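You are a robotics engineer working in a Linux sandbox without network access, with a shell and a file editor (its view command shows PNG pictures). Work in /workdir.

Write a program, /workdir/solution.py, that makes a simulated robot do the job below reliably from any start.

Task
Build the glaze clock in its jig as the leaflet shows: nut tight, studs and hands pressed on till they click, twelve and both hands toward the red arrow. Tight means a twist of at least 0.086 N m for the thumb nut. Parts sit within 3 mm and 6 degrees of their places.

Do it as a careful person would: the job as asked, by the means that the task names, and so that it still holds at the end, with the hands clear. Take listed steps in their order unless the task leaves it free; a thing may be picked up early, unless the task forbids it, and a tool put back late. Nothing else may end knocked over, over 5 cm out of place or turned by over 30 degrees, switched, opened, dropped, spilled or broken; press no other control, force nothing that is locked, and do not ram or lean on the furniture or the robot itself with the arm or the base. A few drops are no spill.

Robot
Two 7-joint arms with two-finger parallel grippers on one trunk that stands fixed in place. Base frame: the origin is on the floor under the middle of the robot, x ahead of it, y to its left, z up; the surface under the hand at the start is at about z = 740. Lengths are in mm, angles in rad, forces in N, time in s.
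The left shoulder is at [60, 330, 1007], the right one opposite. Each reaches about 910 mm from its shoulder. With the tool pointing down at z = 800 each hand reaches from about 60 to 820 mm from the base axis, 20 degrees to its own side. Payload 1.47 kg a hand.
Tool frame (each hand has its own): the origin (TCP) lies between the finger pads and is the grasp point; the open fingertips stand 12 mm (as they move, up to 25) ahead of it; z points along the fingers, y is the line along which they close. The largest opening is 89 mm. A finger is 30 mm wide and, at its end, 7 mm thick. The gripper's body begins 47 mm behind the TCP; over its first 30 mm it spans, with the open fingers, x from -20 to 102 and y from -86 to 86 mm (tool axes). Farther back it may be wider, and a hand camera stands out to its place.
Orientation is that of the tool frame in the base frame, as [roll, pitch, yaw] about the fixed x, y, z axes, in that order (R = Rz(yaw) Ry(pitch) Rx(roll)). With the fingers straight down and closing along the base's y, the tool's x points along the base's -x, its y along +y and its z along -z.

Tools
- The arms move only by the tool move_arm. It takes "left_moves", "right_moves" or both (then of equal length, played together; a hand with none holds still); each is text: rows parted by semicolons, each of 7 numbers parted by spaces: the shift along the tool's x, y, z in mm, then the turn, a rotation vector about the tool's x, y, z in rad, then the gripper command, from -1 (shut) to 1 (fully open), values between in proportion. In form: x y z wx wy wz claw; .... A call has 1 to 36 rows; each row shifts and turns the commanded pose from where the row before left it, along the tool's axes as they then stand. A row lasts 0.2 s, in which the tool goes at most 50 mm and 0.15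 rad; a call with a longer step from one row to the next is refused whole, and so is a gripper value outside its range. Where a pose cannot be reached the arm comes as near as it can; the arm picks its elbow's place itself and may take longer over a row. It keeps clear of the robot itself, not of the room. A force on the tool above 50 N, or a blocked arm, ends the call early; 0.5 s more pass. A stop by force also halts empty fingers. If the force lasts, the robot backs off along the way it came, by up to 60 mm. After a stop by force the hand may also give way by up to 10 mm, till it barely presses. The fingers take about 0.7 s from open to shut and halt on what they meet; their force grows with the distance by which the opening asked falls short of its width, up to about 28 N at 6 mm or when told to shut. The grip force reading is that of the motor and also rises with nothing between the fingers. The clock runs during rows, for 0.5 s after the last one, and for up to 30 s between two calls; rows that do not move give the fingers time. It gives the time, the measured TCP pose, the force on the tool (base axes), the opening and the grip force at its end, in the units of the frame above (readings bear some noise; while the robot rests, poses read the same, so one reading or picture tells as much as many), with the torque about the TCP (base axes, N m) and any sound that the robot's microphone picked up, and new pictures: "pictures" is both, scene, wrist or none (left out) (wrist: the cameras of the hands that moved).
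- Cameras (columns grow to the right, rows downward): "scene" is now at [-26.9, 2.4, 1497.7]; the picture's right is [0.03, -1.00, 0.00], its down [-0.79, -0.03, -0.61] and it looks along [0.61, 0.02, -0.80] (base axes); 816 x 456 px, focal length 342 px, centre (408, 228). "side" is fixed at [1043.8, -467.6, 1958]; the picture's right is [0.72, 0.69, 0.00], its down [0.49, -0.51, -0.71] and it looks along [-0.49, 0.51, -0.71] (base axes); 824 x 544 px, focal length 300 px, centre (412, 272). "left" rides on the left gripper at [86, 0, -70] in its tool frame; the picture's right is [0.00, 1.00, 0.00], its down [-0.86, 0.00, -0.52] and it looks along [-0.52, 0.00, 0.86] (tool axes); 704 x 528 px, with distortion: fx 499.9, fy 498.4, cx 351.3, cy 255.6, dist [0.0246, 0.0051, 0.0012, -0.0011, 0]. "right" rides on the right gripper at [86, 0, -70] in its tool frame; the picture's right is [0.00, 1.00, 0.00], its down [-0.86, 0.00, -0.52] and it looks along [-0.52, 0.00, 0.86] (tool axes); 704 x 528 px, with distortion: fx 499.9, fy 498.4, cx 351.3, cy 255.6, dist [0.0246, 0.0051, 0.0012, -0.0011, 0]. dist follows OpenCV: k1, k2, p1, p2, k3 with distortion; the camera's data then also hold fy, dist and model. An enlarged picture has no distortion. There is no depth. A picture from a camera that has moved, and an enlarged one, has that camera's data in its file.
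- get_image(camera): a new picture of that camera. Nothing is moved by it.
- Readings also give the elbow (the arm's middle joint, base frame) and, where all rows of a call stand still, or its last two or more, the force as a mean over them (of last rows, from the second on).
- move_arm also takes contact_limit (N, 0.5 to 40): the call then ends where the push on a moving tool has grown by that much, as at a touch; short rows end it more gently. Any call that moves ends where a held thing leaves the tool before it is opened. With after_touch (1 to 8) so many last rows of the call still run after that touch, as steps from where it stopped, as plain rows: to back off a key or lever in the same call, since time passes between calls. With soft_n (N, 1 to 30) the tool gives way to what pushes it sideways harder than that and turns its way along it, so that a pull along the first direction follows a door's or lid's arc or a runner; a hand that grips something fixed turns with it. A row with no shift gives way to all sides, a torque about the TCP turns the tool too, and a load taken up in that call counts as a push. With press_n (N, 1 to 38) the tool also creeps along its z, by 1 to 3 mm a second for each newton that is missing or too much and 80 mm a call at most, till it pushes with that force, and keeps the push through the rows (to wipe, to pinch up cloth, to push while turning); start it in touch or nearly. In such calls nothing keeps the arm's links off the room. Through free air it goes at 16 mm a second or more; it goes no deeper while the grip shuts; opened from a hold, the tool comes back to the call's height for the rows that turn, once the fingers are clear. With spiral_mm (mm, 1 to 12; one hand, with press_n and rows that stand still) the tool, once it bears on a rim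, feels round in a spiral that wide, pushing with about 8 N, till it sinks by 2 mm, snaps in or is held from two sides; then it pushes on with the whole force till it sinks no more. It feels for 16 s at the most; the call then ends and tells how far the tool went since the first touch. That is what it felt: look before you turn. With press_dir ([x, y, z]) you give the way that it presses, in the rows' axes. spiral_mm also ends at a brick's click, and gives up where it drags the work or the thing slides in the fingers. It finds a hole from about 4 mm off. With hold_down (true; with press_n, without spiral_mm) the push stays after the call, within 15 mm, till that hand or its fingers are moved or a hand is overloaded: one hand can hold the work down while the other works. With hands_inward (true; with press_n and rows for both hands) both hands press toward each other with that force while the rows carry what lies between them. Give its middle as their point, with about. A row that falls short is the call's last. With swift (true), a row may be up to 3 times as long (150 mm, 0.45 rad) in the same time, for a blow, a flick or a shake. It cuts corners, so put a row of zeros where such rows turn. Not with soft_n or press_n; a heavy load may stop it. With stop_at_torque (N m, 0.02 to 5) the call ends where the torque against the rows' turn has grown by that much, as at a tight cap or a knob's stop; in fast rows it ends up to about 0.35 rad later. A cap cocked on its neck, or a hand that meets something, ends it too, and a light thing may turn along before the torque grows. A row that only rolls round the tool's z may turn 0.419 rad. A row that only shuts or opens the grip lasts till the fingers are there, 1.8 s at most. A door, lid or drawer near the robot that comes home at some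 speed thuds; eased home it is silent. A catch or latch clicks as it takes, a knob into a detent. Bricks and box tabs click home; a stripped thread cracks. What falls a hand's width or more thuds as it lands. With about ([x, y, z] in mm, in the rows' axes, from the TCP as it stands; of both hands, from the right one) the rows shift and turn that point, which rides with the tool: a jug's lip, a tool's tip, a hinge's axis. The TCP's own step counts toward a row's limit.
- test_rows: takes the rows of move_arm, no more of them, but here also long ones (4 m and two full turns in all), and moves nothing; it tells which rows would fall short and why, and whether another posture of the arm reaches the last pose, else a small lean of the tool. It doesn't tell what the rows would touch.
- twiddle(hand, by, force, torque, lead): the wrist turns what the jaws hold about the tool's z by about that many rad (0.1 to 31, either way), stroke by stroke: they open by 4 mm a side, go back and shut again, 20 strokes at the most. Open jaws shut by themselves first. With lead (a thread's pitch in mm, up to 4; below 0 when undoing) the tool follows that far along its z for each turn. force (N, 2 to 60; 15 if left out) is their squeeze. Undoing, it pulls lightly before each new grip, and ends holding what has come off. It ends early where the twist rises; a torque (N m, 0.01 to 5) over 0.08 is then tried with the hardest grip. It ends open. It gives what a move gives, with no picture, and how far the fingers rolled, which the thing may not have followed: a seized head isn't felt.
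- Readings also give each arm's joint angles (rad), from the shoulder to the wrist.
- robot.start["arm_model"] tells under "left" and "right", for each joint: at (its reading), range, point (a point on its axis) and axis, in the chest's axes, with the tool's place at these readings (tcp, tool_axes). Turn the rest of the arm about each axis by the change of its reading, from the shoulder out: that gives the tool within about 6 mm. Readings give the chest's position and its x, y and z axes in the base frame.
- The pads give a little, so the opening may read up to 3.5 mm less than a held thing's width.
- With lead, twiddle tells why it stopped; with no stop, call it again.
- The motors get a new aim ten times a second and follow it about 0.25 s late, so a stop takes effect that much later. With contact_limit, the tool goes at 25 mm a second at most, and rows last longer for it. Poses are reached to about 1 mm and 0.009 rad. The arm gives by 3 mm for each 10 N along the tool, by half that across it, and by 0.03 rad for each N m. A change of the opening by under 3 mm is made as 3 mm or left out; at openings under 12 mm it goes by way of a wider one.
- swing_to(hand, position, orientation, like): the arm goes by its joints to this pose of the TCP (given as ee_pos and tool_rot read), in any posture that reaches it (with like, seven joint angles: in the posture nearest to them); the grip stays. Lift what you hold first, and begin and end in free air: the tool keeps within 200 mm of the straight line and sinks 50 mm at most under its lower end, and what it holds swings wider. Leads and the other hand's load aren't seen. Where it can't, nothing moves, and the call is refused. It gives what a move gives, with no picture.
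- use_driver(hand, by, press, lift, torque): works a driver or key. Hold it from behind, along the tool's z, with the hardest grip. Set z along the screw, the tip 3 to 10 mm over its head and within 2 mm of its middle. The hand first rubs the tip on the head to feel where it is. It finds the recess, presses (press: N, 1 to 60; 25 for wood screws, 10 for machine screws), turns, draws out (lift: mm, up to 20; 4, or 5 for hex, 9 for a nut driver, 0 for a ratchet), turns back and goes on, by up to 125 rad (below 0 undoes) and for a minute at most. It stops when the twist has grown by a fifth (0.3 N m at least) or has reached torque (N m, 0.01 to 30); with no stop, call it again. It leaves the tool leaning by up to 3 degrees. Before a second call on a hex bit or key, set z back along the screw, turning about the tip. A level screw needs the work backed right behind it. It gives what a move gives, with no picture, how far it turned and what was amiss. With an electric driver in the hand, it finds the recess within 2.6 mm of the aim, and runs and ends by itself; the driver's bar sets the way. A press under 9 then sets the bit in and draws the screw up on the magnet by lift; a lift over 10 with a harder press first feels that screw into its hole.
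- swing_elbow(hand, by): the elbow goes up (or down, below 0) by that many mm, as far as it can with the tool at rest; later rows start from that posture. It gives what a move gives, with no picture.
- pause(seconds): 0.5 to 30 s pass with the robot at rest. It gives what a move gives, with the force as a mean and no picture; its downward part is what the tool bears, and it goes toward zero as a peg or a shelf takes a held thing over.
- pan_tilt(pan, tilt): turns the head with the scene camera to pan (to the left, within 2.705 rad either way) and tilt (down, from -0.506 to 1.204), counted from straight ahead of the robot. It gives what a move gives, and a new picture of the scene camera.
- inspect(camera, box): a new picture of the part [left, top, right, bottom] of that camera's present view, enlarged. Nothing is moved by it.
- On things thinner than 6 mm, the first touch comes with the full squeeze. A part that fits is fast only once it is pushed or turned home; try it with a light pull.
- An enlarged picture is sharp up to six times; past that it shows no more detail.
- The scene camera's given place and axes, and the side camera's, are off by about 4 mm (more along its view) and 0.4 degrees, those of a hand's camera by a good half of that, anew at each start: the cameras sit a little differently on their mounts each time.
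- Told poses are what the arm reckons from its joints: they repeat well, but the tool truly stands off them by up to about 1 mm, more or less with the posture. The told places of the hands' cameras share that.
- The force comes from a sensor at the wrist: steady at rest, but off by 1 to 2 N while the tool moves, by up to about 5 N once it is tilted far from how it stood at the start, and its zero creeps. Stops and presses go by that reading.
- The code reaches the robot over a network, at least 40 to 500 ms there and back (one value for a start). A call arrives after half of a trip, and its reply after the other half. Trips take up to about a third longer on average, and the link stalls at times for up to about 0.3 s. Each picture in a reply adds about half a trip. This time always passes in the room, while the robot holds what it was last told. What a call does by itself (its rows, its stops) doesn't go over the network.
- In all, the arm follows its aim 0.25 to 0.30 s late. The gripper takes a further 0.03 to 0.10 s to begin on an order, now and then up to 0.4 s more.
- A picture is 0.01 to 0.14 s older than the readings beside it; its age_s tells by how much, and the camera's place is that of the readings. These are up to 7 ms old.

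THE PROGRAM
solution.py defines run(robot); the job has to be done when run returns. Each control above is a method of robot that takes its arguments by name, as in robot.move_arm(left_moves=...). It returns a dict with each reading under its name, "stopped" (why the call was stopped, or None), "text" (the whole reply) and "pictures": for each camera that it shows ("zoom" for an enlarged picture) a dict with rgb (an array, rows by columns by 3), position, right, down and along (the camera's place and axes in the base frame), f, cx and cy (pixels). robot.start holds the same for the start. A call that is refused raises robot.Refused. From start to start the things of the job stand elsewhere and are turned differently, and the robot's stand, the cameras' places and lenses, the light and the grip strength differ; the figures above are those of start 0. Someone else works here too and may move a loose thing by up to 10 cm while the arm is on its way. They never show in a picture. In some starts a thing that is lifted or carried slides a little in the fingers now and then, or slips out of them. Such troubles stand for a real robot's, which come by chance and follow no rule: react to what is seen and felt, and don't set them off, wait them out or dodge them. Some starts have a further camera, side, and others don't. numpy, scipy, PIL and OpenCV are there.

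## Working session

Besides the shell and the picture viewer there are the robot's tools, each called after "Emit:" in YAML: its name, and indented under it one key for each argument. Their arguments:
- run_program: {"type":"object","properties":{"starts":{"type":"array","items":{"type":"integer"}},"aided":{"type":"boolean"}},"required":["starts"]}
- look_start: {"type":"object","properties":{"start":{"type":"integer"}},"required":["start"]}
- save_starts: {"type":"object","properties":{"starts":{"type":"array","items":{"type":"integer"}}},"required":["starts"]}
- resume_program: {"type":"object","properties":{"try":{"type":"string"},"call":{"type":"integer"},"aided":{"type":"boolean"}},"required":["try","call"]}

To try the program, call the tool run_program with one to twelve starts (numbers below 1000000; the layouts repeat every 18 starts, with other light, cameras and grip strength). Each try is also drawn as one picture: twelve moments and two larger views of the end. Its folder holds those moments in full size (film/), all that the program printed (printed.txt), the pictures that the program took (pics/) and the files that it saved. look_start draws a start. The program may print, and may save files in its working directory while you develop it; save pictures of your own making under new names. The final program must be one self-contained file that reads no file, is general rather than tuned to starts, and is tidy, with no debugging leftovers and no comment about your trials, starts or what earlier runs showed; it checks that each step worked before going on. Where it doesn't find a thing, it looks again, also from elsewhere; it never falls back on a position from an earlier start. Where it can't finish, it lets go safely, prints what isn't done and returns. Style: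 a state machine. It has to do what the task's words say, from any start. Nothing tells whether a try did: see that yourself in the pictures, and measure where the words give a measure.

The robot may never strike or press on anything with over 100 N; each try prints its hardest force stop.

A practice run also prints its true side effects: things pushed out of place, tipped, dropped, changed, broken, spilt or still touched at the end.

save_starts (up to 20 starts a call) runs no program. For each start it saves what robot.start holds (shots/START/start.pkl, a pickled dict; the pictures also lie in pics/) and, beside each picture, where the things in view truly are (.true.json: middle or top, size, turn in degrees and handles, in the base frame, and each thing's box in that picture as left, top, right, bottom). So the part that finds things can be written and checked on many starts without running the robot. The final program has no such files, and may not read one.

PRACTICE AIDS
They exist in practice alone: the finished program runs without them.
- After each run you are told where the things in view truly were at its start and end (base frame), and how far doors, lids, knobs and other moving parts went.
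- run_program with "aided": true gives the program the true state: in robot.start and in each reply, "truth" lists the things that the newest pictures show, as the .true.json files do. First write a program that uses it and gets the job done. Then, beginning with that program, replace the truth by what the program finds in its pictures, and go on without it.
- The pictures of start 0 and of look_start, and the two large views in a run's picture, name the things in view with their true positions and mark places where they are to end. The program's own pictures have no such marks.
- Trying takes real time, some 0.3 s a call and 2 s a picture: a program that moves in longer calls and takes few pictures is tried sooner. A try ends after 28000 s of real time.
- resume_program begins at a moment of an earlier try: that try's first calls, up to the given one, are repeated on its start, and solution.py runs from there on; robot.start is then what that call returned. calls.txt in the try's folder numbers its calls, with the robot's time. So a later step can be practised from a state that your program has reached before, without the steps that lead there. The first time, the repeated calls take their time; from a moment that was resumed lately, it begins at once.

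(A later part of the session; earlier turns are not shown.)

```bash
cd /workdir && ls src dev && wc -l src/*.py && cat build.sh && cat dev/tail.py
```

```text
dev:
base.py
cal.py
cal2.py
colstat.py
ds.py
ex1.py
ex2.py
ex3.py
ex4.py
fing.py
kin.py
lib.py
mont.py
quiet.py
t_dbg.py
t_prof.py
t_stud.py
t_surv.py
tail.py

src:
00_head.py
10_geometry.py
20_views.py
25_colours.py
30_calibration.py
40_parts.py
50_bench.py
60_arm.py
70_crew.py
80_job.py
   12 src/00_head.py
   82 src/10_geometry.py
  209 src/20_views.py
  159 src/25_colours.py
   71 src/30_calibration.py
  272 src/40_parts.py
  158 src/50_bench.py
  202 src/60_arm.py
  104 src/70_crew.py
  304 src/80_job.py
 1573 total
#!/bin/bash
# ./build.sh -> dev/lib.py and a logging solution.py; ./build.sh final -> the plain solution.py
cd /workdir; cat src/[0-9]*.py > dev/lib.py
cat dev/lib.py dev/tail.py $1 > solution.py
python -m py_compile solution.py


# ---- development only ----
import traceback, pickle, time as _time
_log = open("log.txt", "w", buffering=1)
_count = [0]
def note(text, view=None, fit=None, outline=None):
    if view is not None:
        frame = fit.frame if isinstance(fit, Fit) else fit
        views = view
        im = view.rgb.copy()
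        if frame is not None and outline is not None:
            pts = outline(apply(inverse(frame), place(view.camera)))[0]
            px = view.project(apply(frame, pts))
            for p, ok in zip(px, view.shows(px)):
                cv2.circle(im, (int(p[0]), int(p[1])), 0, (255, 0, 255) if ok else (0, 255, 255), -1)
        _count[0] += 1
        name = "n%03d_%s" % (_count[0], text.replace(" ", "_")[:30])
        cv2.imwrite(name + ".jpg", im[..., ::-1], [cv2.IMWRITE_JPEG_QUALITY, 92])
        with open(name + ".pkl", "wb") as f:
            pickle.dump(dict(png=cv2.imencode(".jpg", view.rgb, [cv2.IMWRITE_JPEG_QUALITY, 98, cv2.IMWRITE_JPEG_SAMPLING_FACTOR, cv2.IMWRITE_JPEG_SAMPLING_FACTOR_444])[1], clear=cv2.imencode(".png", view.clear)[1], camera=view.camera, gain=view.gain, focal=view.focal, centre=view.centre, lens=view.lens, frame=frame), f)
        text = name + (" share %.2f/%d" % (fit.share, fit.seen) if isinstance(fit, Fit) else "") + (" at %s" % np.round(place(frame), 1) if frame is not None else "")
    _log.write(text + "\n")
_call = Arm.call
_READ = ("time_s", "left_", "right_", "chest", "head pan", "left joints", "right joints", "stops so far")
def _logged(self, control, **a):
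    r = _call(self, control, **a)
    if control not in ("get_image", "inspect"):
        s = self.side
        extra = " | ".join(l for l in r["text"].split("\n") if l and not l.startswith(_READ))
        opts = {k: v for k, v in a.items() if not k.endswith("_moves") and k not in ("hand", "position", "orientation", "like", "press_dir")}
        n = a[s + "_moves"].count(";") + 1 if s + "_moves" in a else ""
        _log.write(f"   {r['time_s']:.1f} {s[0]} {control[:4]}{n} {opts or ''} p{r[s + '_ee_pos']} w{r[s + '_width']} F{r[s + '_ft_force']} q3={r[s + '_joint angles'][2]} {extra}\n")
    return r
Arm.call = _logged
_run = run
def run(robot):
    try:
        _run(robot)
    except Exception:
        note(traceback.format_exc()); print("crashed")
```

```bash
cd /workdir && cat src/00_head.py src/10_geometry.py src/20_views.py src/25_colours.py
```

```text
"""Builds the glaze clock in its jig, as a state machine.

Lengths are in mm and angles in rad.  A pose is a 4 x 4 matrix in the base frame.
"""
import math
from dataclasses import dataclass, field

import cv2
import numpy as np
from scipy.optimize import linear_sum_assignment
from scipy.spatial.transform import Rotation

# --------------------------------------------------------------------------
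# Geometry
# --------------------------------------------------------------------------

X, Y, Z = np.eye(3)


def unit(v):
    v = np.asarray(v, float)
    return v / np.maximum(np.linalg.norm(v, axis=-1, keepdims=True), 1e-12)


def wrap(angle):
    return (angle + math.pi) % math.tau - math.pi


def turn(vector):
    """The rotation matrix of a rotation vector."""
    return cv2.Rodrigues(np.asarray(vector, float))[0]


def turn_vector(matrix):
    return Rotation.from_matrix(matrix).as_rotvec()


def turn_onto(a, b):
    """The least rotation that takes direction a to direction b."""
    axis = np.cross(a, b)
    return turn(unit(axis) * math.atan2(np.linalg.norm(axis), np.dot(a, b)))


def angle_between(a, b):
    return math.acos(np.clip(unit(a) @ unit(b), -1, 1))


def heading(v):
    return math.atan2(v[1], v[0])


def toward(angle):
    return np.array([math.cos(angle), math.sin(angle), 0.0])


def pose(position=(0, 0, 0), rotation=np.eye(3)):
    matrix = np.eye(4)
    matrix[:3, :3], matrix[:3, 3] = rotation, position
    return matrix


def flat_pose(position, yaw):
    return pose(position, turn(yaw * Z))


def inverse(frame):
    return pose(-frame[:3, :3].T @ frame[:3, 3], frame[:3, :3].T)


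def apply(frame, points):
    return np.asarray(points, float) @ frame[:3, :3].T + frame[:3, 3]


def place(frame):
    return frame[:3, 3].copy()


def yaw_of(frame):
    return heading(frame[:3, 0])


def shifted(frame, by):
    return pose(frame[:3, 3] + by, frame[:3, :3])


def flat_distance(a, b):
    return math.hypot(a[0] - b[0], a[1] - b[1])


def pointing_down(yaw, pitch=0.0):
    """Tool axes with the camera's side toward yaw; a pitch swings the fingers to that side."""
    return turn(yaw * Z) @ np.diag([1.0, -1.0, -1.0]) @ turn(pitch * Y)



# --------------------------------------------------------------------------
# Pictures, and fitting outlines to them
# --------------------------------------------------------------------------

def told_camera(picture):
    axes = np.array([picture["right"], picture["down"], picture["along"]], float).T
    return pose(picture["position"], Rotation.from_matrix(axes).as_matrix())


class View:
    """A picture with its camera, its white balance, and the solids known to hide parts of it."""

    def __init__(self, picture, camera=None, gain=1.0):
        self.rgb = np.ascontiguousarray(picture["rgb"], np.uint8)
        self.smooth = cv2.GaussianBlur(self.rgb.astype(np.float32), (0, 0), 1.0)
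        self.camera = told_camera(picture) if camera is None else camera
        self.gain = gain
        self.focal = np.array([picture["f"], picture.get("fy", picture["f"])], float)
        self.centre = np.array([picture["cx"], picture["cy"]], float)
        self.lens = np.array(picture.get("dist", np.zeros(5)), float)
        self.size = np.array(self.rgb.shape[1::-1])
        self.clear = np.zeros(self.rgb.shape[:2], np.uint8)
        self.clear[3:-3, 3:-3] = 1

    def project(self, points):
        local = apply(inverse(self.camera), points)
        plane = np.clip(local[..., :2] / np.maximum(local[..., 2:], 1.0), -4, 4)
        return self._bend(plane) * self.focal + self.centre

    def _bend(self, plane):
        if not self.lens.any():
            return plane
        k1, k2, p1, p2, k3 = self.lens
        x, y = plane[..., 0], plane[..., 1]
        r2 = x * x + y * y
        gain = 1 + r2 * (k1 + r2 * (k2 + r2 * k3))
        return np.stack([x * gain + 2 * p1 * x * y + p2 * (r2 + 2 * x * x),
                         y * gain + p1 * (r2 + 2 * y * y) + 2 * p2 * x * y], -1)

    def ray(self, pixels):
        bent = (np.asarray(pixels, float) - self.centre) / self.focal
        plane = bent
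        for _ in range(4):
            plane = plane + bent - self._bend(plane)
        return np.concatenate([plane, np.ones_like(plane[..., :1])], -1) @ self.camera[:3, :3].T

    def slide(self, points, z):
        """Moves points along their lines of sight to that height."""
        eye = place(self.camera)
        rays = np.asarray(points, float) - eye
        return eye + rays * ((z - eye[2]) / rays[..., 2:])

    def scale(self, point):
        """Pixels to a millimetre at that point."""
        return self.focal[0] / max(apply(inverse(self.camera), point)[2], 1.0)

    def hide(self, points):
        """Marks the pixels behind the convex hull of these points as not to be used."""
        hull = cv2.convexHull(np.clip(self.project(points), -9999, 9999).astype(np.int32))
        cv2.fillConvexPoly(self.clear, hull, 0)

    def shows(self, pixels):
        return self.sample(pixels, self.clear) > 0

    def sample(self, pixels, image=None):
        """Interpolates the smoothed picture, or another of its size, at these pixels."""
        image = self.smooth if image is None else image
        flat = (pixels.reshape(-1, 2) - 0.5).astype(np.float32)
        count = len(flat)
        grid = np.concatenate([flat, np.zeros((1024 - count % 1024, 2), np.float32)])
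        values = cv2.remap(image, grid.reshape(-1, 1024, 2), None, cv2.INTER_LINEAR,
                           borderMode=cv2.BORDER_REPLICATE)
        return values.reshape(len(grid), -1)[:count].reshape(pixels.shape[:-1] + image.shape[2:])

    def balanced(self, pixels):
        """The true colours at these pixels; what is burnt out counts as white."""
        raw = self.sample(pixels)
        burnt = np.clip((raw.min(-1, keepdims=True) - 212) / 30, 0, 1)
        colours = raw * self.gain
        return (1 - burnt) * colours + burnt * raw * np.max(self.gain)

    def colours(self, points):
        return self.balanced(self.project(points))


def line(start, end, count):
    """An outline is a pair of arrays: its points, and its direction at each."""
    start, end = np.array(start, float), np.array(end, float)
    return np.linspace(start, end, count), np.tile(unit(end - start), (count, 1))


def circle(centre, radius, count=24):
    angle = (np.arange(count) + 0.5) * math.tau / count
    cos, sin, zero = np.cos(angle), np.sin(angle), np.zeros(count)
    return np.asarray(centre, float) + radius * np.c_[cos, sin, zero], np.c_[-sin, cos, zero]


def joined(outlines):
    return tuple(np.concatenate(part) for part in zip(*outlines))


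def chosen(outline, keep):
    return outline[0][keep], outline[1][keep]


def hull_outline(eye, points, spacing):
    """The silhouette of the convex hull of these points, in even steps."""
    sight = unit(points.mean(0) - eye)
    across = unit(np.cross(sight, Z if abs(sight[2]) < 0.9 else X))
    local = (points - eye) @ np.c_[across, np.cross(sight, across), sight]
    flat = local[:, :2] / local[:, 2:] * local[:, 2].mean()
    order = cv2.convexHull(np.float32(flat), returnPoints=False)[:, 0]
    order = np.append(order, order[0])
    run = np.r_[0, np.cumsum(np.linalg.norm(np.diff(flat[order], axis=0), axis=1))]
    stops = np.arange(spacing / 2, run[-1], spacing)

    def at(distances):
        return np.stack([np.interp(distances, run, points[order, i]) for i in range(3)], 1)

    return at(stops), unit(at(stops + 0.2) - at(stops - 0.2))


def behind(points, eye, radius, low, high):
    """Which points an upright cylinder about the origin hides from the eye."""
    steps = np.linspace(0.3, 2 * radius + high - low, 24)[:, None]
    probes = points[:, None] + unit(eye - points)[:, None] * steps
    return np.any((np.hypot(probes[..., 0], probes[..., 1]) < radius)
                  & (probes[..., 2] > low) & (probes[..., 2] < high), 1)


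def outline_pixels(view, frame, outline):
    """Where an outline falls in the picture, and the unit normals to it there."""
    points, directions = outline
    pixels = view.project(apply(frame, points))
    along = unit(view.project(apply(frame, points + 0.05 * directions)) - pixels)
    return pixels, np.c_[along[:, 1], -along[:, 0]]


def find_edges(view, pixels, normals, reach):
    """Offsets along the normals to the nearest strong change of colour, and its strength."""
    step = 0.5
    offsets = np.arange(-reach - 1.5, reach + 1.6, step)
    profile = view.sample(pixels[:, None] + offsets[None, :, None] * normals[:, None])
    change = np.linalg.norm(profile[:, 4:] - profile[:, :-4], axis=2)
    offsets = offsets[2:-2]
    peak = (change[:, 1:-1] >= change[:, :-2]) & (change[:, 1:-1] > change[:, 2:])
    merit = np.sqrt(change[:, 1:-1]) * peak * np.exp(-0.5 * (offsets[1:-1] / reach) ** 2)
    best, rows = merit.argmax(1) + 1, np.arange(len(pixels))
    before, top, after = change[rows, best - 1], change[rows, best], change[rows, best + 1]
    fine = 0.5 * (before - after) / np.minimum(before - 2 * top + after, -1e-6)
    return offsets[best] + step * np.clip(fine, -1, 1), top * (merit.max(1) > 0)


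@dataclass
class Fit:
    frame: np.ndarray
    share: float          # the part of the outline in view that lies on edges
    seen: int             # the number of outline points in view


def nudged(frame, change):
    return frame @ pose(change[:3], turn(change[3:]))


def edge_equations(view, frame, outline, reach, free):
    """For each outline point in view: mm to its edge, their rates of change, trust, pixel size."""
    outline = outline(apply(inverse(frame), place(view.camera)))
    pixels, normals = outline_pixels(view, frame, outline)
    keep = view.shows(pixels)
    if keep.sum() < 3:
        return np.zeros(0), np.zeros((0, len(free))), np.zeros(0), np.zeros(0)
    points, pixels, normals = outline[0][keep], pixels[keep], normals[keep]
    scale = view.scale(apply(frame, points.mean(0)))
    offsets, strength = find_edges(view, pixels, normals, max(reach * scale, 1.5))
    slopes = [np.sum(normals * (view.project(apply(nudged(frame, step), points)) - pixels), 1)
              for step in 1e-4 * np.eye(6)[free]]
    return (offsets / scale, np.stack(slopes, 1) / (1e-4 * scale),
            np.clip((strength - 3) / 10, 0, 1), np.full(len(points), 1 / scale))


def fit_outline(views, frame, outline, spread, reaches, tolerance=0.3):
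    """Moves a frame till its outline lies on the edges of the pictures.

    outline(eye) gives the outline in the frame's own axes, spread the doubt about its three
    shifts and three turns (0 fixes one), and reaches how far to search in each round.
    """
    spread = np.array(spread, float)
    free = np.flatnonzero(spread > 0)
    prior = 1 / spread[free] ** 2
    total = np.zeros(6)
    fit = Fit(frame, 0.0, 0)
    for reach in reaches:
        offsets, slopes, trust, pixel = joined(
            [edge_equations(view, fit.frame, outline, reach, free) for view in views])
        if len(offsets) < 8:
            return Fit(frame, 0.0, len(offsets))
        noise = np.maximum(0.25 * reach, 0.5 * pixel)
        change = np.zeros(len(free))
        for width in (4.0, 2.5, 1.5, 1.0, 1.0):
            miss = (offsets - slopes @ change) / (width * noise)
            weight = trust / (1 + miss ** 2) ** 2 / noise ** 2 * min(1.0, 40 / len(offsets))
            change = np.linalg.solve(slopes.T @ (slopes * weight[:, None]) + np.diag(prior),
                                     slopes.T @ (weight * offsets) - prior * total[free])
        total[free] += change
        close = np.abs(offsets - slopes @ change) < np.maximum(tolerance, pixel)
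        fit = Fit(nudged(frame, total), float(np.mean(close & (trust > 0.3))), len(offsets))
    return fit


# --------------------------------------------------------------------------
# Colours, and finding things by them in a plan view
# --------------------------------------------------------------------------

HOURS = ("red", "orange", "yellow", "green", "teal", "blue",
         "purple", "pink", "white", "tan", "brown", "black")
TABLE_COLOUR = np.array([0.36, 0.50, 0.61])

# Hue (degrees), saturation and log brightness, then how much each of the three varies.
PAINTS = {
    "red": (9, .79, -.6, 5, .15, .4), "orange": (33, .79, -.3, 4, .12, .25),
    "yellow": (50, .78, -.25, 4, .13, .3), "green": (130, .34, -.65, 20, .11, .35),
    "teal": (178, .62, -.72, 6, .18, .35), "blue": (215, .70, -.7, 3, .14, .4),
    "purple": (264, .28, -.4, 10, .06, .3), "pink": (-1, .31, -.3, 8, .07, .3),
    "white": (90, .04, -.15, 60, .05, .25), "tan": (45, .34, -.33, 4, .07, .3),
    "brown": (28, .62, -.95, 5, .17, .3), "black": (45, .2, -1.7, 40, .22, .4),
    "table": (206, .41, -.5, 3, .06, .2), "shadow": (205, .45, -.9, 5, .09, .35),
    "smear": (202, .24, -.35, 6, .09, .18),
    "brass": (46, .80, -.55, 5, .15, .5), "wood": (44, .40, -.15, 8, .14, .4),
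    "grey": (90, .04, -.45, 60, .08, .35), "case": (200, .08, -1.5, 60, .14, .55),
}
BACKGROUND = ("table", "shadow", "smear")


def table_gain(picture):
    """The gains that give the blue table in this picture its true colour."""
    rgb = picture["rgb"][::4, ::4].reshape(-1, 3).astype(float)
    ratio = (rgb[:, 0] + 12) / (rgb[:, 2] + 12)
    blue = (ratio > 0.4) & (ratio < 0.86) & (rgb.mean(1) > 55) & (rgb[:, 1] > rgb[:, 0])
    if blue.mean() < 0.03:
        return None
    return TABLE_COLOUR / np.median(rgb[blue], 0)


class Tones:
    """Tells how well each of many balanced colours agrees with a paint."""

    def __init__(self, colours):
        hsv = cv2.cvtColor(np.float32(colours).reshape(-1, 1, 3), cv2.COLOR_RGB2HSV)
        hue, saturation, value = np.moveaxis(hsv.reshape(np.shape(colours)), -1, 0)
        self.a, self.b = saturation * np.cos(np.radians(hue)), saturation * np.sin(np.radians(hue))
        self.brightness = np.log(value + 0.03)
        self.known = {}

    def like(self, paint):
        if paint not in self.known:
            hue, saturation, brightness, by_hue, by_saturation, by_brightness = PAINTS[paint]
            cos, sin = math.cos(math.radians(hue)), math.sin(math.radians(hue))
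            across = (self.b * cos - self.a * sin) / (0.02 + saturation * math.radians(by_hue))
            along = (self.a * cos + self.b * sin - saturation) / by_saturation
            light = (self.brightness - brightness) / by_brightness
            self.known[paint] = np.exp(-0.5 * (across ** 2 + along ** 2 + light ** 2))
            if paint in ("black", "case"):
                self.known[paint] += np.clip((-1.45 - self.brightness) / 0.4, 0, 1)
        return self.known[paint]

    def chance(self, paint, rivals=BACKGROUND):
        """The chance that a colour is this paint, and neither a rival nor something unknown."""
        others = sum(self.like(rival) for rival in rivals if rival != paint)
        return self.like(paint) / (self.like(paint) + others + 0.01)

    def bare_table(self):
        table = sum(self.like(paint) for paint in BACKGROUND)
        return table / (table + self.like("blue") + self.like("white") + 0.003)


class Plan:
    """Pictures laid onto a level plane; rows run along x and columns along y."""

    def __init__(self, views, low, high, z, cell):
        self.views, self.low, self.cell = views, np.array([low[0], low[1], z], float), cell
        x, y = np.meshgrid(np.arange(low[0], high[0], cell), np.arange(low[1], high[1], cell),
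                           indexing="ij")
        self.points = np.dstack([x, y, np.full_like(x, z)]).astype(float)
        colours = np.zeros(self.points.shape, np.float32)
        self.seen = np.zeros(x.shape, bool)
        for view in views:
            pixels = view.project(self.points)
            fresh = view.shows(pixels) & ~self.seen
            colours[fresh] = view.balanced(pixels[fresh])
            self.seen |= fresh
        self.tones = Tones(colours)

    @classmethod
    def around(cls, views, centre, half, cell=1.0):
        return cls(views, centre[:2] - half, centre[:2] + half, centre[2], cell)

    def index(self, points):
        cells = np.rint((np.asarray(points)[..., :2] - self.low[:2]) / self.cell).astype(int)
        cells = np.clip(cells, 0, np.array(self.seen.shape) - 1)
        return cells[..., 0], cells[..., 1]

    def layer(self, name):
        """How much each cell looks like a paint, like bare table, or dark."""
        if name == "table":
            return self.tones.bare_table() * self.seen
        if name == "dark":
            return np.clip((-1.0 - self.tones.brightness) / 0.3, 0, 1) * self.seen
        return self.tones.chance(name) * self.seen

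    def disc_mean(self, layer, radius):
        span = np.arange(-math.ceil(radius / self.cell), math.ceil(radius / self.cell) + 1)
        disc = np.float32(np.hypot(*np.meshgrid(span, span)) * self.cell <= radius)
        return cv2.filter2D(np.float32(layer), -1, disc / disc.sum(),
                            borderType=cv2.BORDER_CONSTANT)

    def spots(self, layer, inner, gap, outer):
        """Scores round spots: the mean within inner, less the mean from gap to outer."""
        ring = (self.disc_mean(layer, outer) * outer ** 2
                - self.disc_mean(layer, gap) * gap ** 2) / (outer ** 2 - gap ** 2)
        return self.disc_mean(layer, inner) - ring

    def peaks(self, score, count, apart):
        score, found = score.copy(), []
        for _ in range(count):
            best = np.unravel_index(score.argmax(), score.shape)
            found.append((self.points[best].copy(), float(score[best])))
            score[np.linalg.norm(self.points - self.points[best], axis=2) < apart] = -9
        return found

    def covered(self, points):
        """The cells that the convex hull of these points stands on or hides."""
        points = np.concatenate([self.views[0].slide(points, self.low[2]), points])
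        cells = np.rint((points[:, 1::-1] - self.low[1::-1]) / self.cell).astype(np.int32)
        mask = np.zeros(self.seen.shape, np.uint8)
        return cv2.fillConvexPoly(mask, cv2.convexHull(cells), 1) > 0

    def match(self, template, yaws, blur, allowed=True):
        """The level pose and the score (1 at best) with which a template suits the plan best.

        A template lists (layer, points, weight): the mean of the layer over those points counts
        with that weight.
        """
        pad = int(max(np.hypot(*np.transpose(points)[:2]).max()
                      for _, points, _ in template) / self.cell) + 2
        layers = [np.pad(cv2.GaussianBlur(np.float32(self.layer(name)), (0, 0), blur / self.cell),
                         pad) for name, _, _ in template]
        rows, columns = self.seen.shape
        full = sum(max(weight, 0) for _, _, weight in template)
        best = None, -9.0
        for yaw in yaws:
            score = np.zeros((rows, columns), np.float32)
            for layer, (_, points, weight) in zip(layers, template):
                cells = np.asarray(points, float)[:, :2] @ turn(yaw * Z)[:2, :2].T / self.cell
                total = np.zeros_like(score)
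                for row, column in np.rint(cells).astype(int) + pad:
                    total += layer[row:row + rows, column:column + columns]
                score += weight / full / len(points) * total
            score = np.where(allowed, score, -9)
            at = np.unravel_index(score.argmax(), score.shape)
            if score[at] > best[1]:
                best = flat_pose(self.points[at], yaw), float(score[at])
        return best


def all_yaws(degrees):
    return np.radians(np.arange(0, 360, degrees))
```

```bash
cd /workdir && cat src/30_calibration.py src/40_parts.py
```

```text
# --------------------------------------------------------------------------
# The gripper, and where its camera really sits
# --------------------------------------------------------------------------

FULL_OPENING = 89.0
FINGER_HALF_WIDTH = 16.0
FINGER_THICKNESS = 7.0
CAMERA_LOOK = math.asin(0.5172)
NOMINAL_MOUNT = pose((85.65, 0, -70.3), turn(-CAMERA_LOOK * Y) @ turn(math.pi / 2 * Z))


def tip_ahead(opening):
    """How far the fingertips stand ahead of the TCP at this opening."""
    return math.sqrt(55.0 ** 2 - (opening / 2 - 9.0) ** 2) - 30.0


def finger_corners(opening, side):
    """Points in the tool frame whose convex hull holds one finger."""
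    return np.array([(x, side * (opening / 2 + out), tip_ahead(opening) - back)
                     for x in (-FINGER_HALF_WIDTH, FINGER_HALF_WIDTH)
                     for out, back in ((0, 0), (FINGER_THICKNESS, 0), (0, 60), (24, 60))])


def hand_points(opening, fine=True):
    """Points on the fingers, the gripper's body, its camera and the wrist, in the tool frame."""
    tip, inner = tip_ahead(opening), opening / 2
    across = np.linspace(-FINGER_HALF_WIDTH, FINGER_HALF_WIDTH, 9 if fine else 3)
    points = [(x, side * (inner + out), tip) for side in (-1, 1) for x in across
              for out in (0, FINGER_THICKNESS / 2, FINGER_THICKNESS)]
    points += [(x, side * (inner + out), tip - back) for side in (-1, 1) for x in across[::2]
               for back in ((4, 8, 13, 20, 30, 45) if fine else (45,))
               for out in (0, FINGER_THICKNESS + 0.2 * back)]
    points += [(x, side * (inner + 42), z) for side in (-1, 1) for x in (-20, 20) for z in (-47, -80)]
    points += [(x, y, z) for x in (70, 103) for y in (-22, 22) for z in (-47, -90)]
    points += [(-70, y, z) for y in (-20, 20) for z in (-85, -150)]
    points += [55 * toward(yaw) + z * Z for yaw in np.arange(8) * math.tau / 8
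               for z in (-77, -170, -280)]
    return np.array(points)


def finger_outline(side):
    """The straight edges of a fully open finger, as its own camera sees them."""
    pad, back = side * FULL_OPENING / 2, side * (FULL_OPENING / 2 + 6.46)
    return joined([line((-9.5, pad, 10.8), (11.5, pad, 10.8), 14),
                   line((-14.5, pad, 5), (-14.5, pad, -9), 12),
                   line((16.5, back, 7), (16.5, back, -3), 12),
                   line((14, pad + side * 3.5, 11.8), (14, pad + side * 6, 11.8), 5)])


def find_mount(picture):
    """The camera's pose in the tool frame, from a picture of the open fingers."""
    view = View(picture, NOMINAL_MOUNT)
    shade = np.log(view.smooth.max(2) + 10)
    shifts = np.stack(np.meshgrid(*[np.arange(-28.0, 29.0)] * 2), -1).reshape(-1, 1, 2)
    found = []
    for side in (-1, 1):
        pixels, normals = outline_pixels(view, np.eye(4), finger_outline(side))
        contrast = (view.sample(pixels + shifts + 1.5 * normals, shade)
                    - view.sample(pixels + shifts - 1.5 * normals, shade))
        shift = shifts[np.minimum(np.abs(contrast), 0.8).mean(1).argmax()]
        found.append((finger_outline(side)[0][26:], pixels[26:] + shift))
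    points, pixels = joined(found)
    across = np.eye(3) - np.einsum("ni,nj->nij", *[unit(view.ray(pixels))] * 2)
    eye = np.linalg.solve(across.sum(0), np.einsum("nij,nj->i", across, points))
    view.camera = pose(eye, NOMINAL_MOUNT[:3, :3])
    both = joined([finger_outline(-1), finger_outline(1)])
    fit = fit_outline([view], np.eye(4), lambda _: both, [2, 2, 2, .004, .004, .004],
                      [0.8, 0.5, 0.3, 0.3], tolerance=0.15)
    return inverse(fit.frame) @ view.camera, fit.share



# --------------------------------------------------------------------------
# The things of the job: their shapes, and how to find them in pictures
# --------------------------------------------------------------------------

TABLE_Z = 740.0
FLAT = np.array([1, 1, 0, 0, 0, 1.0])


def grid(half_x, half_y, step):
    spans = [np.linspace(-half, half, int(2 * half / step) + 2) for half in (half_x, half_y)]
    return np.stack(np.meshgrid(*spans), -1).reshape(-1, 2)


def border(half_x, half_y, step):
    points = grid(half_x, half_y, step)
    return points[(np.abs(points) > np.array([half_x, half_y]) - 0.1).any(1)]


def ring(radius, count, centre=(0, 0, 0)):
    return circle(centre, radius, count)[0]


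def box_corners(half_x, half_y, low, high):
    return np.array([(x, y, z) for x in (-half_x, half_x) for y in (-half_y, half_y)
                     for z in (low, high)], float)


def block_points(half_x, half_y, low, high, corner):
    return np.concatenate([ring(corner, 16, point) for point in
                           box_corners(half_x - corner, half_y - corner, low, high)])


def turned_points(profile, count=32):
    """Points on a turned part whose profile lists (radius, height)."""
    return np.concatenate([ring(radius, count, height * Z) for radius, height in profile])


@dataclass(eq=False)
class Board:
    """A wooden board on the table, with its frame in the middle of its top."""
    half_x: float
    half_y: float
    thickness: float
    tallest: float        # what stands on it
    marks: tuple = ()

    def template(self):
        return [("wood", grid(self.half_x - 5, self.half_y - 5, 36), 1.0),
                ("table", border(self.half_x + 13, self.half_y + 7, 25), 0.7), *self.marks]

    def outline(self, eye):
        return hull_outline(eye, block_points(self.half_x - 0.3, self.half_y - 0.3, -1, -0.5, 4), 8)

    def corners(self, margin=0.0):
        return box_corners(self.half_x + margin, self.half_y + margin, -self.thickness, 0)


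JIG = Board(110, 75, 12, 14, (("red", [(93, -5), (93, 5), (97, 0)], 0.4),))
RACK = Board(40, 120, 12, 0)
TRAY = Board(40, 94, 10, 19, (("dark", [(-5, -23), (5, -23), (-5, -69), (10, -69)], 0.2),))


def jig_outline(eye):
    """The edges of the base and its screw heads."""
    return joined([JIG.outline(eye)] + [circle((x, y, 0.8), 4.5, 14)
                                        for x in (-97, 97) for y in (-60, 60)])


# The movement's frame lies under its shaft, with x toward the hanger.
CASE_HALF, CASE_HEIGHT = 28.0, 16.0
BUSH_RADIUS, BUSH_TOP = 4.0, 33.0
PIPE_RADIUS, PIPE_TOP = 2.65, 42.0
PIN_RADIUS, PIN_TOP = 1.5, 50.0
CASE_POINTS = block_points(CASE_HALF, CASE_HALF, 0.5, CASE_HEIGHT - 0.5, 6)
CASE_TEMPLATE = [("case", grid(23, 23, 12), 1.0), ("case", border(36, 36, 12), -0.8)]
LETTERING = np.array([(x, y, CASE_HEIGHT) for x in (-19.5, -18, -16.5) for y in range(-18, 19)])


def shaft_outline(eye, lowest=CASE_HEIGHT):
    """The straight sides of the bush, the pipe and the pin, above that height."""
    stages = ((BUSH_RADIUS, CASE_HEIGHT, BUSH_TOP - 1), (PIPE_RADIUS, BUSH_TOP + 1, PIPE_TOP - 1),
              (PIN_RADIUS, PIPE_TOP + 1, PIN_TOP - 1))
    outline = joined([hull_outline(eye, turned_points([(r, max(low, lowest)), (r, high)]), 0.8)
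                      for r, low, high in stages if high > lowest + 2])
    return chosen(outline, np.abs(outline[1][:, 2]) > 0.9)


def case_outline(eye):
    return hull_outline(eye, CASE_POINTS, 3)


def movement_outline(eye):
    return joined([case_outline(eye), shaft_outline(eye)])


def find_movement(view, guess, half, floor=TABLE_Z):
    """The movement standing near that place; its lettering lies opposite the hanger."""
    plan = Plan.around([view], np.array([*guess[:2], floor + CASE_HEIGHT - 3]), half + 40, 1.5)
    top, score = plan.match(CASE_TEMPLATE, all_yaws(6)[:15], 1.5)
    fit = fit_outline([view], pose((*top[:2, 3], floor), top[:3, :3]), movement_outline,
                      FLAT * [4, 4, 0, 0, 0, .1], [5, 3, 2, 1, 0.6])
    if score < 0.5 or fit.share < 0.55:
        return None

    def lettering(frame):
        shade = view.colours(apply(frame, LETTERING)).min(1).reshape(3, -1).max(0)
        return np.sort(shade)[:-10].mean()

    return max((fit.frame @ flat_pose((0, 0, 0), yaw) for yaw in all_yaws(90)), key=lettering)


# The face's frame lies in the middle of its dial, with x toward the twelve.
DIAL_THICKNESS = 6.4
RIM_INSIDE, RIM_OUTSIDE, RIM_TOP = 78.0, 86.0, 13.6
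HOLE_CIRCLE, RING_RADIUS = 61.0, 12.5
HOLES = np.array([HOLE_CIRCLE * toward(-hour * math.tau / 12) for hour in range(12)])
FACE_TEMPLATE = [(colour, ring(9, 4, hole), 1.0) for colour, hole in zip(HOURS, HOLES)]


def face_outline(eye, studs=()):
    """The coloured rings, as far as neither the rim nor the studs in these holes hide them."""
    rings = joined([circle(hole, RING_RADIUS, 20) for hole in HOLES])
    at_rim = rings[0] + (eye - rings[0]) * RIM_TOP / max(eye[2], RIM_TOP + 1)
    out = np.hypot(at_rim[:, 0], at_rim[:, 1])
    keep = out < RIM_INSIDE - 1.5
    for hour in studs:
        keep &= ~behind(rings[0] - HOLES[hour], eye - HOLES[hour], STUD_RADIUS + 1.5, 0, STUD_TOP)
    return chosen(rings, keep)


def find_face(view, guess, half):
    plan = Plan.around([view], np.array([*guess[:2], TABLE_Z + DIAL_THICKNESS]), half + 75, 2.0)
    frame, score = plan.match(FACE_TEMPLATE, all_yaws(4), 2.0)
    fit = fit_outline([view], frame, face_outline, [4, 4, 1, 0, 0, .08], [3, 1.5, 0.8, 0.5])
    return fit.frame if score > 0.35 and fit.share > 0.5 else None


# A stud's frame lies in its shoulder, with z from the peg to the dome.
STUD_RADIUS, STUD_TOP = 8.0, 15.0
PEG_RADIUS, PEG_LENGTH = 3.4, 5.6
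HEAD_POINTS = turned_points([(8, 0), (7.8, 10.5), (7.4, 12), (6.2, 13.6), (4.4, 14.5), (2, 15)])
PEG_POINTS = turned_points([(2.3, -PEG_LENGTH), (PEG_RADIUS, -3.8), (PEG_RADIUS, 0)], 16)
STUD_POINTS = np.concatenate([HEAD_POINTS, PEG_POINTS])
STUD_MIDDLE = 6.8 * Z
LYING = math.radians(91.5)


def stud_outline(eye):
    head, peg = hull_outline(eye, HEAD_POINTS, 1.0), hull_outline(eye, PEG_POINTS, 0.7)
    peg = chosen(peg, (peg[0][:, 2] < -0.4) & ~behind(peg[0], eye, STUD_RADIUS + 0.4, 0, 12))
    hidden = behind(head[0], eye, PEG_RADIUS + 0.7, -PEG_LENGTH, 0.4)
    return joined([chosen(head, ~hidden), peg])


def resting_stud(view, middle, yaw, tilt, floor):
    """A stud that touches the floor, with the middle of its head in line of sight with a point."""
    rotation = turn(yaw * Z) @ turn(tilt * Y)
    lowest = ((STUD_POINTS - STUD_MIDDLE) @ rotation[2]).min()
    return pose(view.slide(middle, floor - lowest) - rotation @ STUD_MIDDLE, rotation)


def stud_layer(tones, colour):
    own = 3 * tones.like(colour)
    rivals = sum(tones.like(paint) for paint in HOURS + BACKGROUND if paint != colour)
    return own / (own + rivals + 0.02)


class StudPatch:
    """The pixels round a stud, to judge how well a pose of it explains them."""

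    def __init__(self, view, middle, colour):
        self.view = view
        self.step = view.scale(middle) / 2
        self.first = view.project(middle) - 36 * self.step
        span = np.arange(73) * self.step
        pixels = self.first + np.stack(np.meshgrid(span, span), -1)
        tones, shown = Tones(view.balanced(pixels)), view.shows(pixels)
        head, table = stud_layer(tones, colour), tones.bare_table()
        self.head = (head - 0.25 - 0.5 * table) * shown
        grey = tones.chance("grey", BACKGROUND + tuple(c for c in HOURS if c != "white"))
        self.peg = self.head if colour == "white" else 2 * (grey - 0.35) * shown

    def region(self, frame, points):
        cells = (self.view.project(apply(frame, points)) - self.first) / self.step
        hull = cv2.convexHull(np.rint(16 * cells).astype(np.int32))
        return cv2.fillConvexPoly(np.zeros(self.head.shape, np.uint8), hull, 1, shift=4) > 0

    def score(self, frame):
        head, peg = self.region(frame, HEAD_POINTS), self.region(frame, PEG_POINTS)
        if apply(inverse(frame), place(self.view.camera))[2] < 0:
            head &= ~peg
        else:
            peg &= ~head
        return (self.head[head].sum() + self.peg[peg].sum()) / 700


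def fit_stud(view, middle, colour, floor=TABLE_Z):
    """The pose of a stud that rests about there, and a score for it; lying is the likeliest."""
    patch = StudPatch(view, middle, colour)
    results = []
    for tilt, step, tries in ((LYING, 15, 4), (0.8, 30, 1), (2.0, 20, 2), (2.6, 30, 2), (3.1, 360, 1)):
        lying = tilt == LYING
        guesses = [resting_stud(view, middle, yaw, tilt, floor) for yaw in all_yaws(step)]
        for frame in sorted(guesses, key=patch.score, reverse=True)[:tries]:
            for reaches in ([2.5, 2, 1.5], [1.2, 0.8, 0.5]):
                fit = fit_outline([view], frame, stud_outline,
                                  [0 if lying else 2, 2, 2, .3, 0 if lying else .2, 0], reaches)
                axis = fit.frame[:3, 2]
                frame = resting_stud(view, apply(fit.frame, STUD_MIDDLE), heading(axis),
                                     LYING if lying else angle_between(axis, Z), floor)
            results.append((frame, patch.score(frame) + 0.6 * fit.share + 0.07 * lying))
    return max(results, key=lambda result: result[1])


def stud_spots(plan, colour, allowed=True):
    return plan.spots(stud_layer(plan.tones, colour) * plan.seen * allowed, 7, 11, 15)


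@dataclass(eq=False)
class Fitting:
    """A part that goes onto the shaft; its frame lies under its hub, with x along a blade."""
    name: str
    paint: str
    radius: float
    height: float
    hole: float           # radius of the hole in its top
    slot: float           # its place along the tray
    tips: float           # height of the fingertips over its underside when it is held
    blade: tuple = ()     # (distance from the hub's middle, half width)

    def points(self):
        return turned_points([(self.radius, 0), (self.radius, self.height)])

    def blade_points(self):
        return np.array([(x, side * half, BLADE_HEIGHT) for x, half in self.blade
                         for side in (-1, 1)])

    def outline(self, eye):
        parts = [hull_outline(eye, self.points(), 1.2)]
        if self.hole:
            parts.append(circle(self.height * Z, self.hole, 14))
        if self.blade:
            parts[0] = chosen(parts[0], (parts[0][0][:, 0] < 0) | (np.abs(parts[0][0][:, 1]) > 3))
            blade = hull_outline(eye, self.blade_points(), 1.5)
            parts.append(chosen(blade, (blade[0][:, 0] > self.radius + 2)
                                & ~behind(blade[0], eye, self.radius + 1, 0, self.height)))
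        return joined(parts)

    def template(self):
        own = "dark" if self.blade else self.paint
        parts = [(self.paint, ring(0.72 * self.radius, 8), 1.0),
                 (self.paint, ring(self.radius + 4, 12), -0.8)]
        if self.blade:
            along = np.linspace(14, self.blade[-1][0] - 8, 5)
            parts += [(own, [(x, 0) for x in along], 1.0),
                      (own, [(x, y) for x in along for y in (-9, 9)], -0.8)]
        return parts


BLADE_HEIGHT = 2.5
POST_HEIGHT = 8.0
WASHER = Fitting("washer", "brass", 12.0, 2.0, 0, 69, -2.2)
NUT = Fitting("nut", "brass", 9.6, 8.0, 4.2, 23, 1.0)
HOUR_HAND = Fitting("hour hand", "dark", 6.5, 8.0, 0, -23, 1.5, ((4, 2), (23, 4.5), (34, 0)))
MINUTE_HAND = Fitting("minute hand", "brass", 6.5, 10.0, 0, -69, 1.5, ((4, 1.7), (35, 3), (50, 0)))
FITTINGS = (WASHER, NUT, HOUR_HAND, MINUTE_HAND)


def on_tray(fitting, tray):
    return tray @ pose((-20, fitting.slot, POST_HEIGHT))
```

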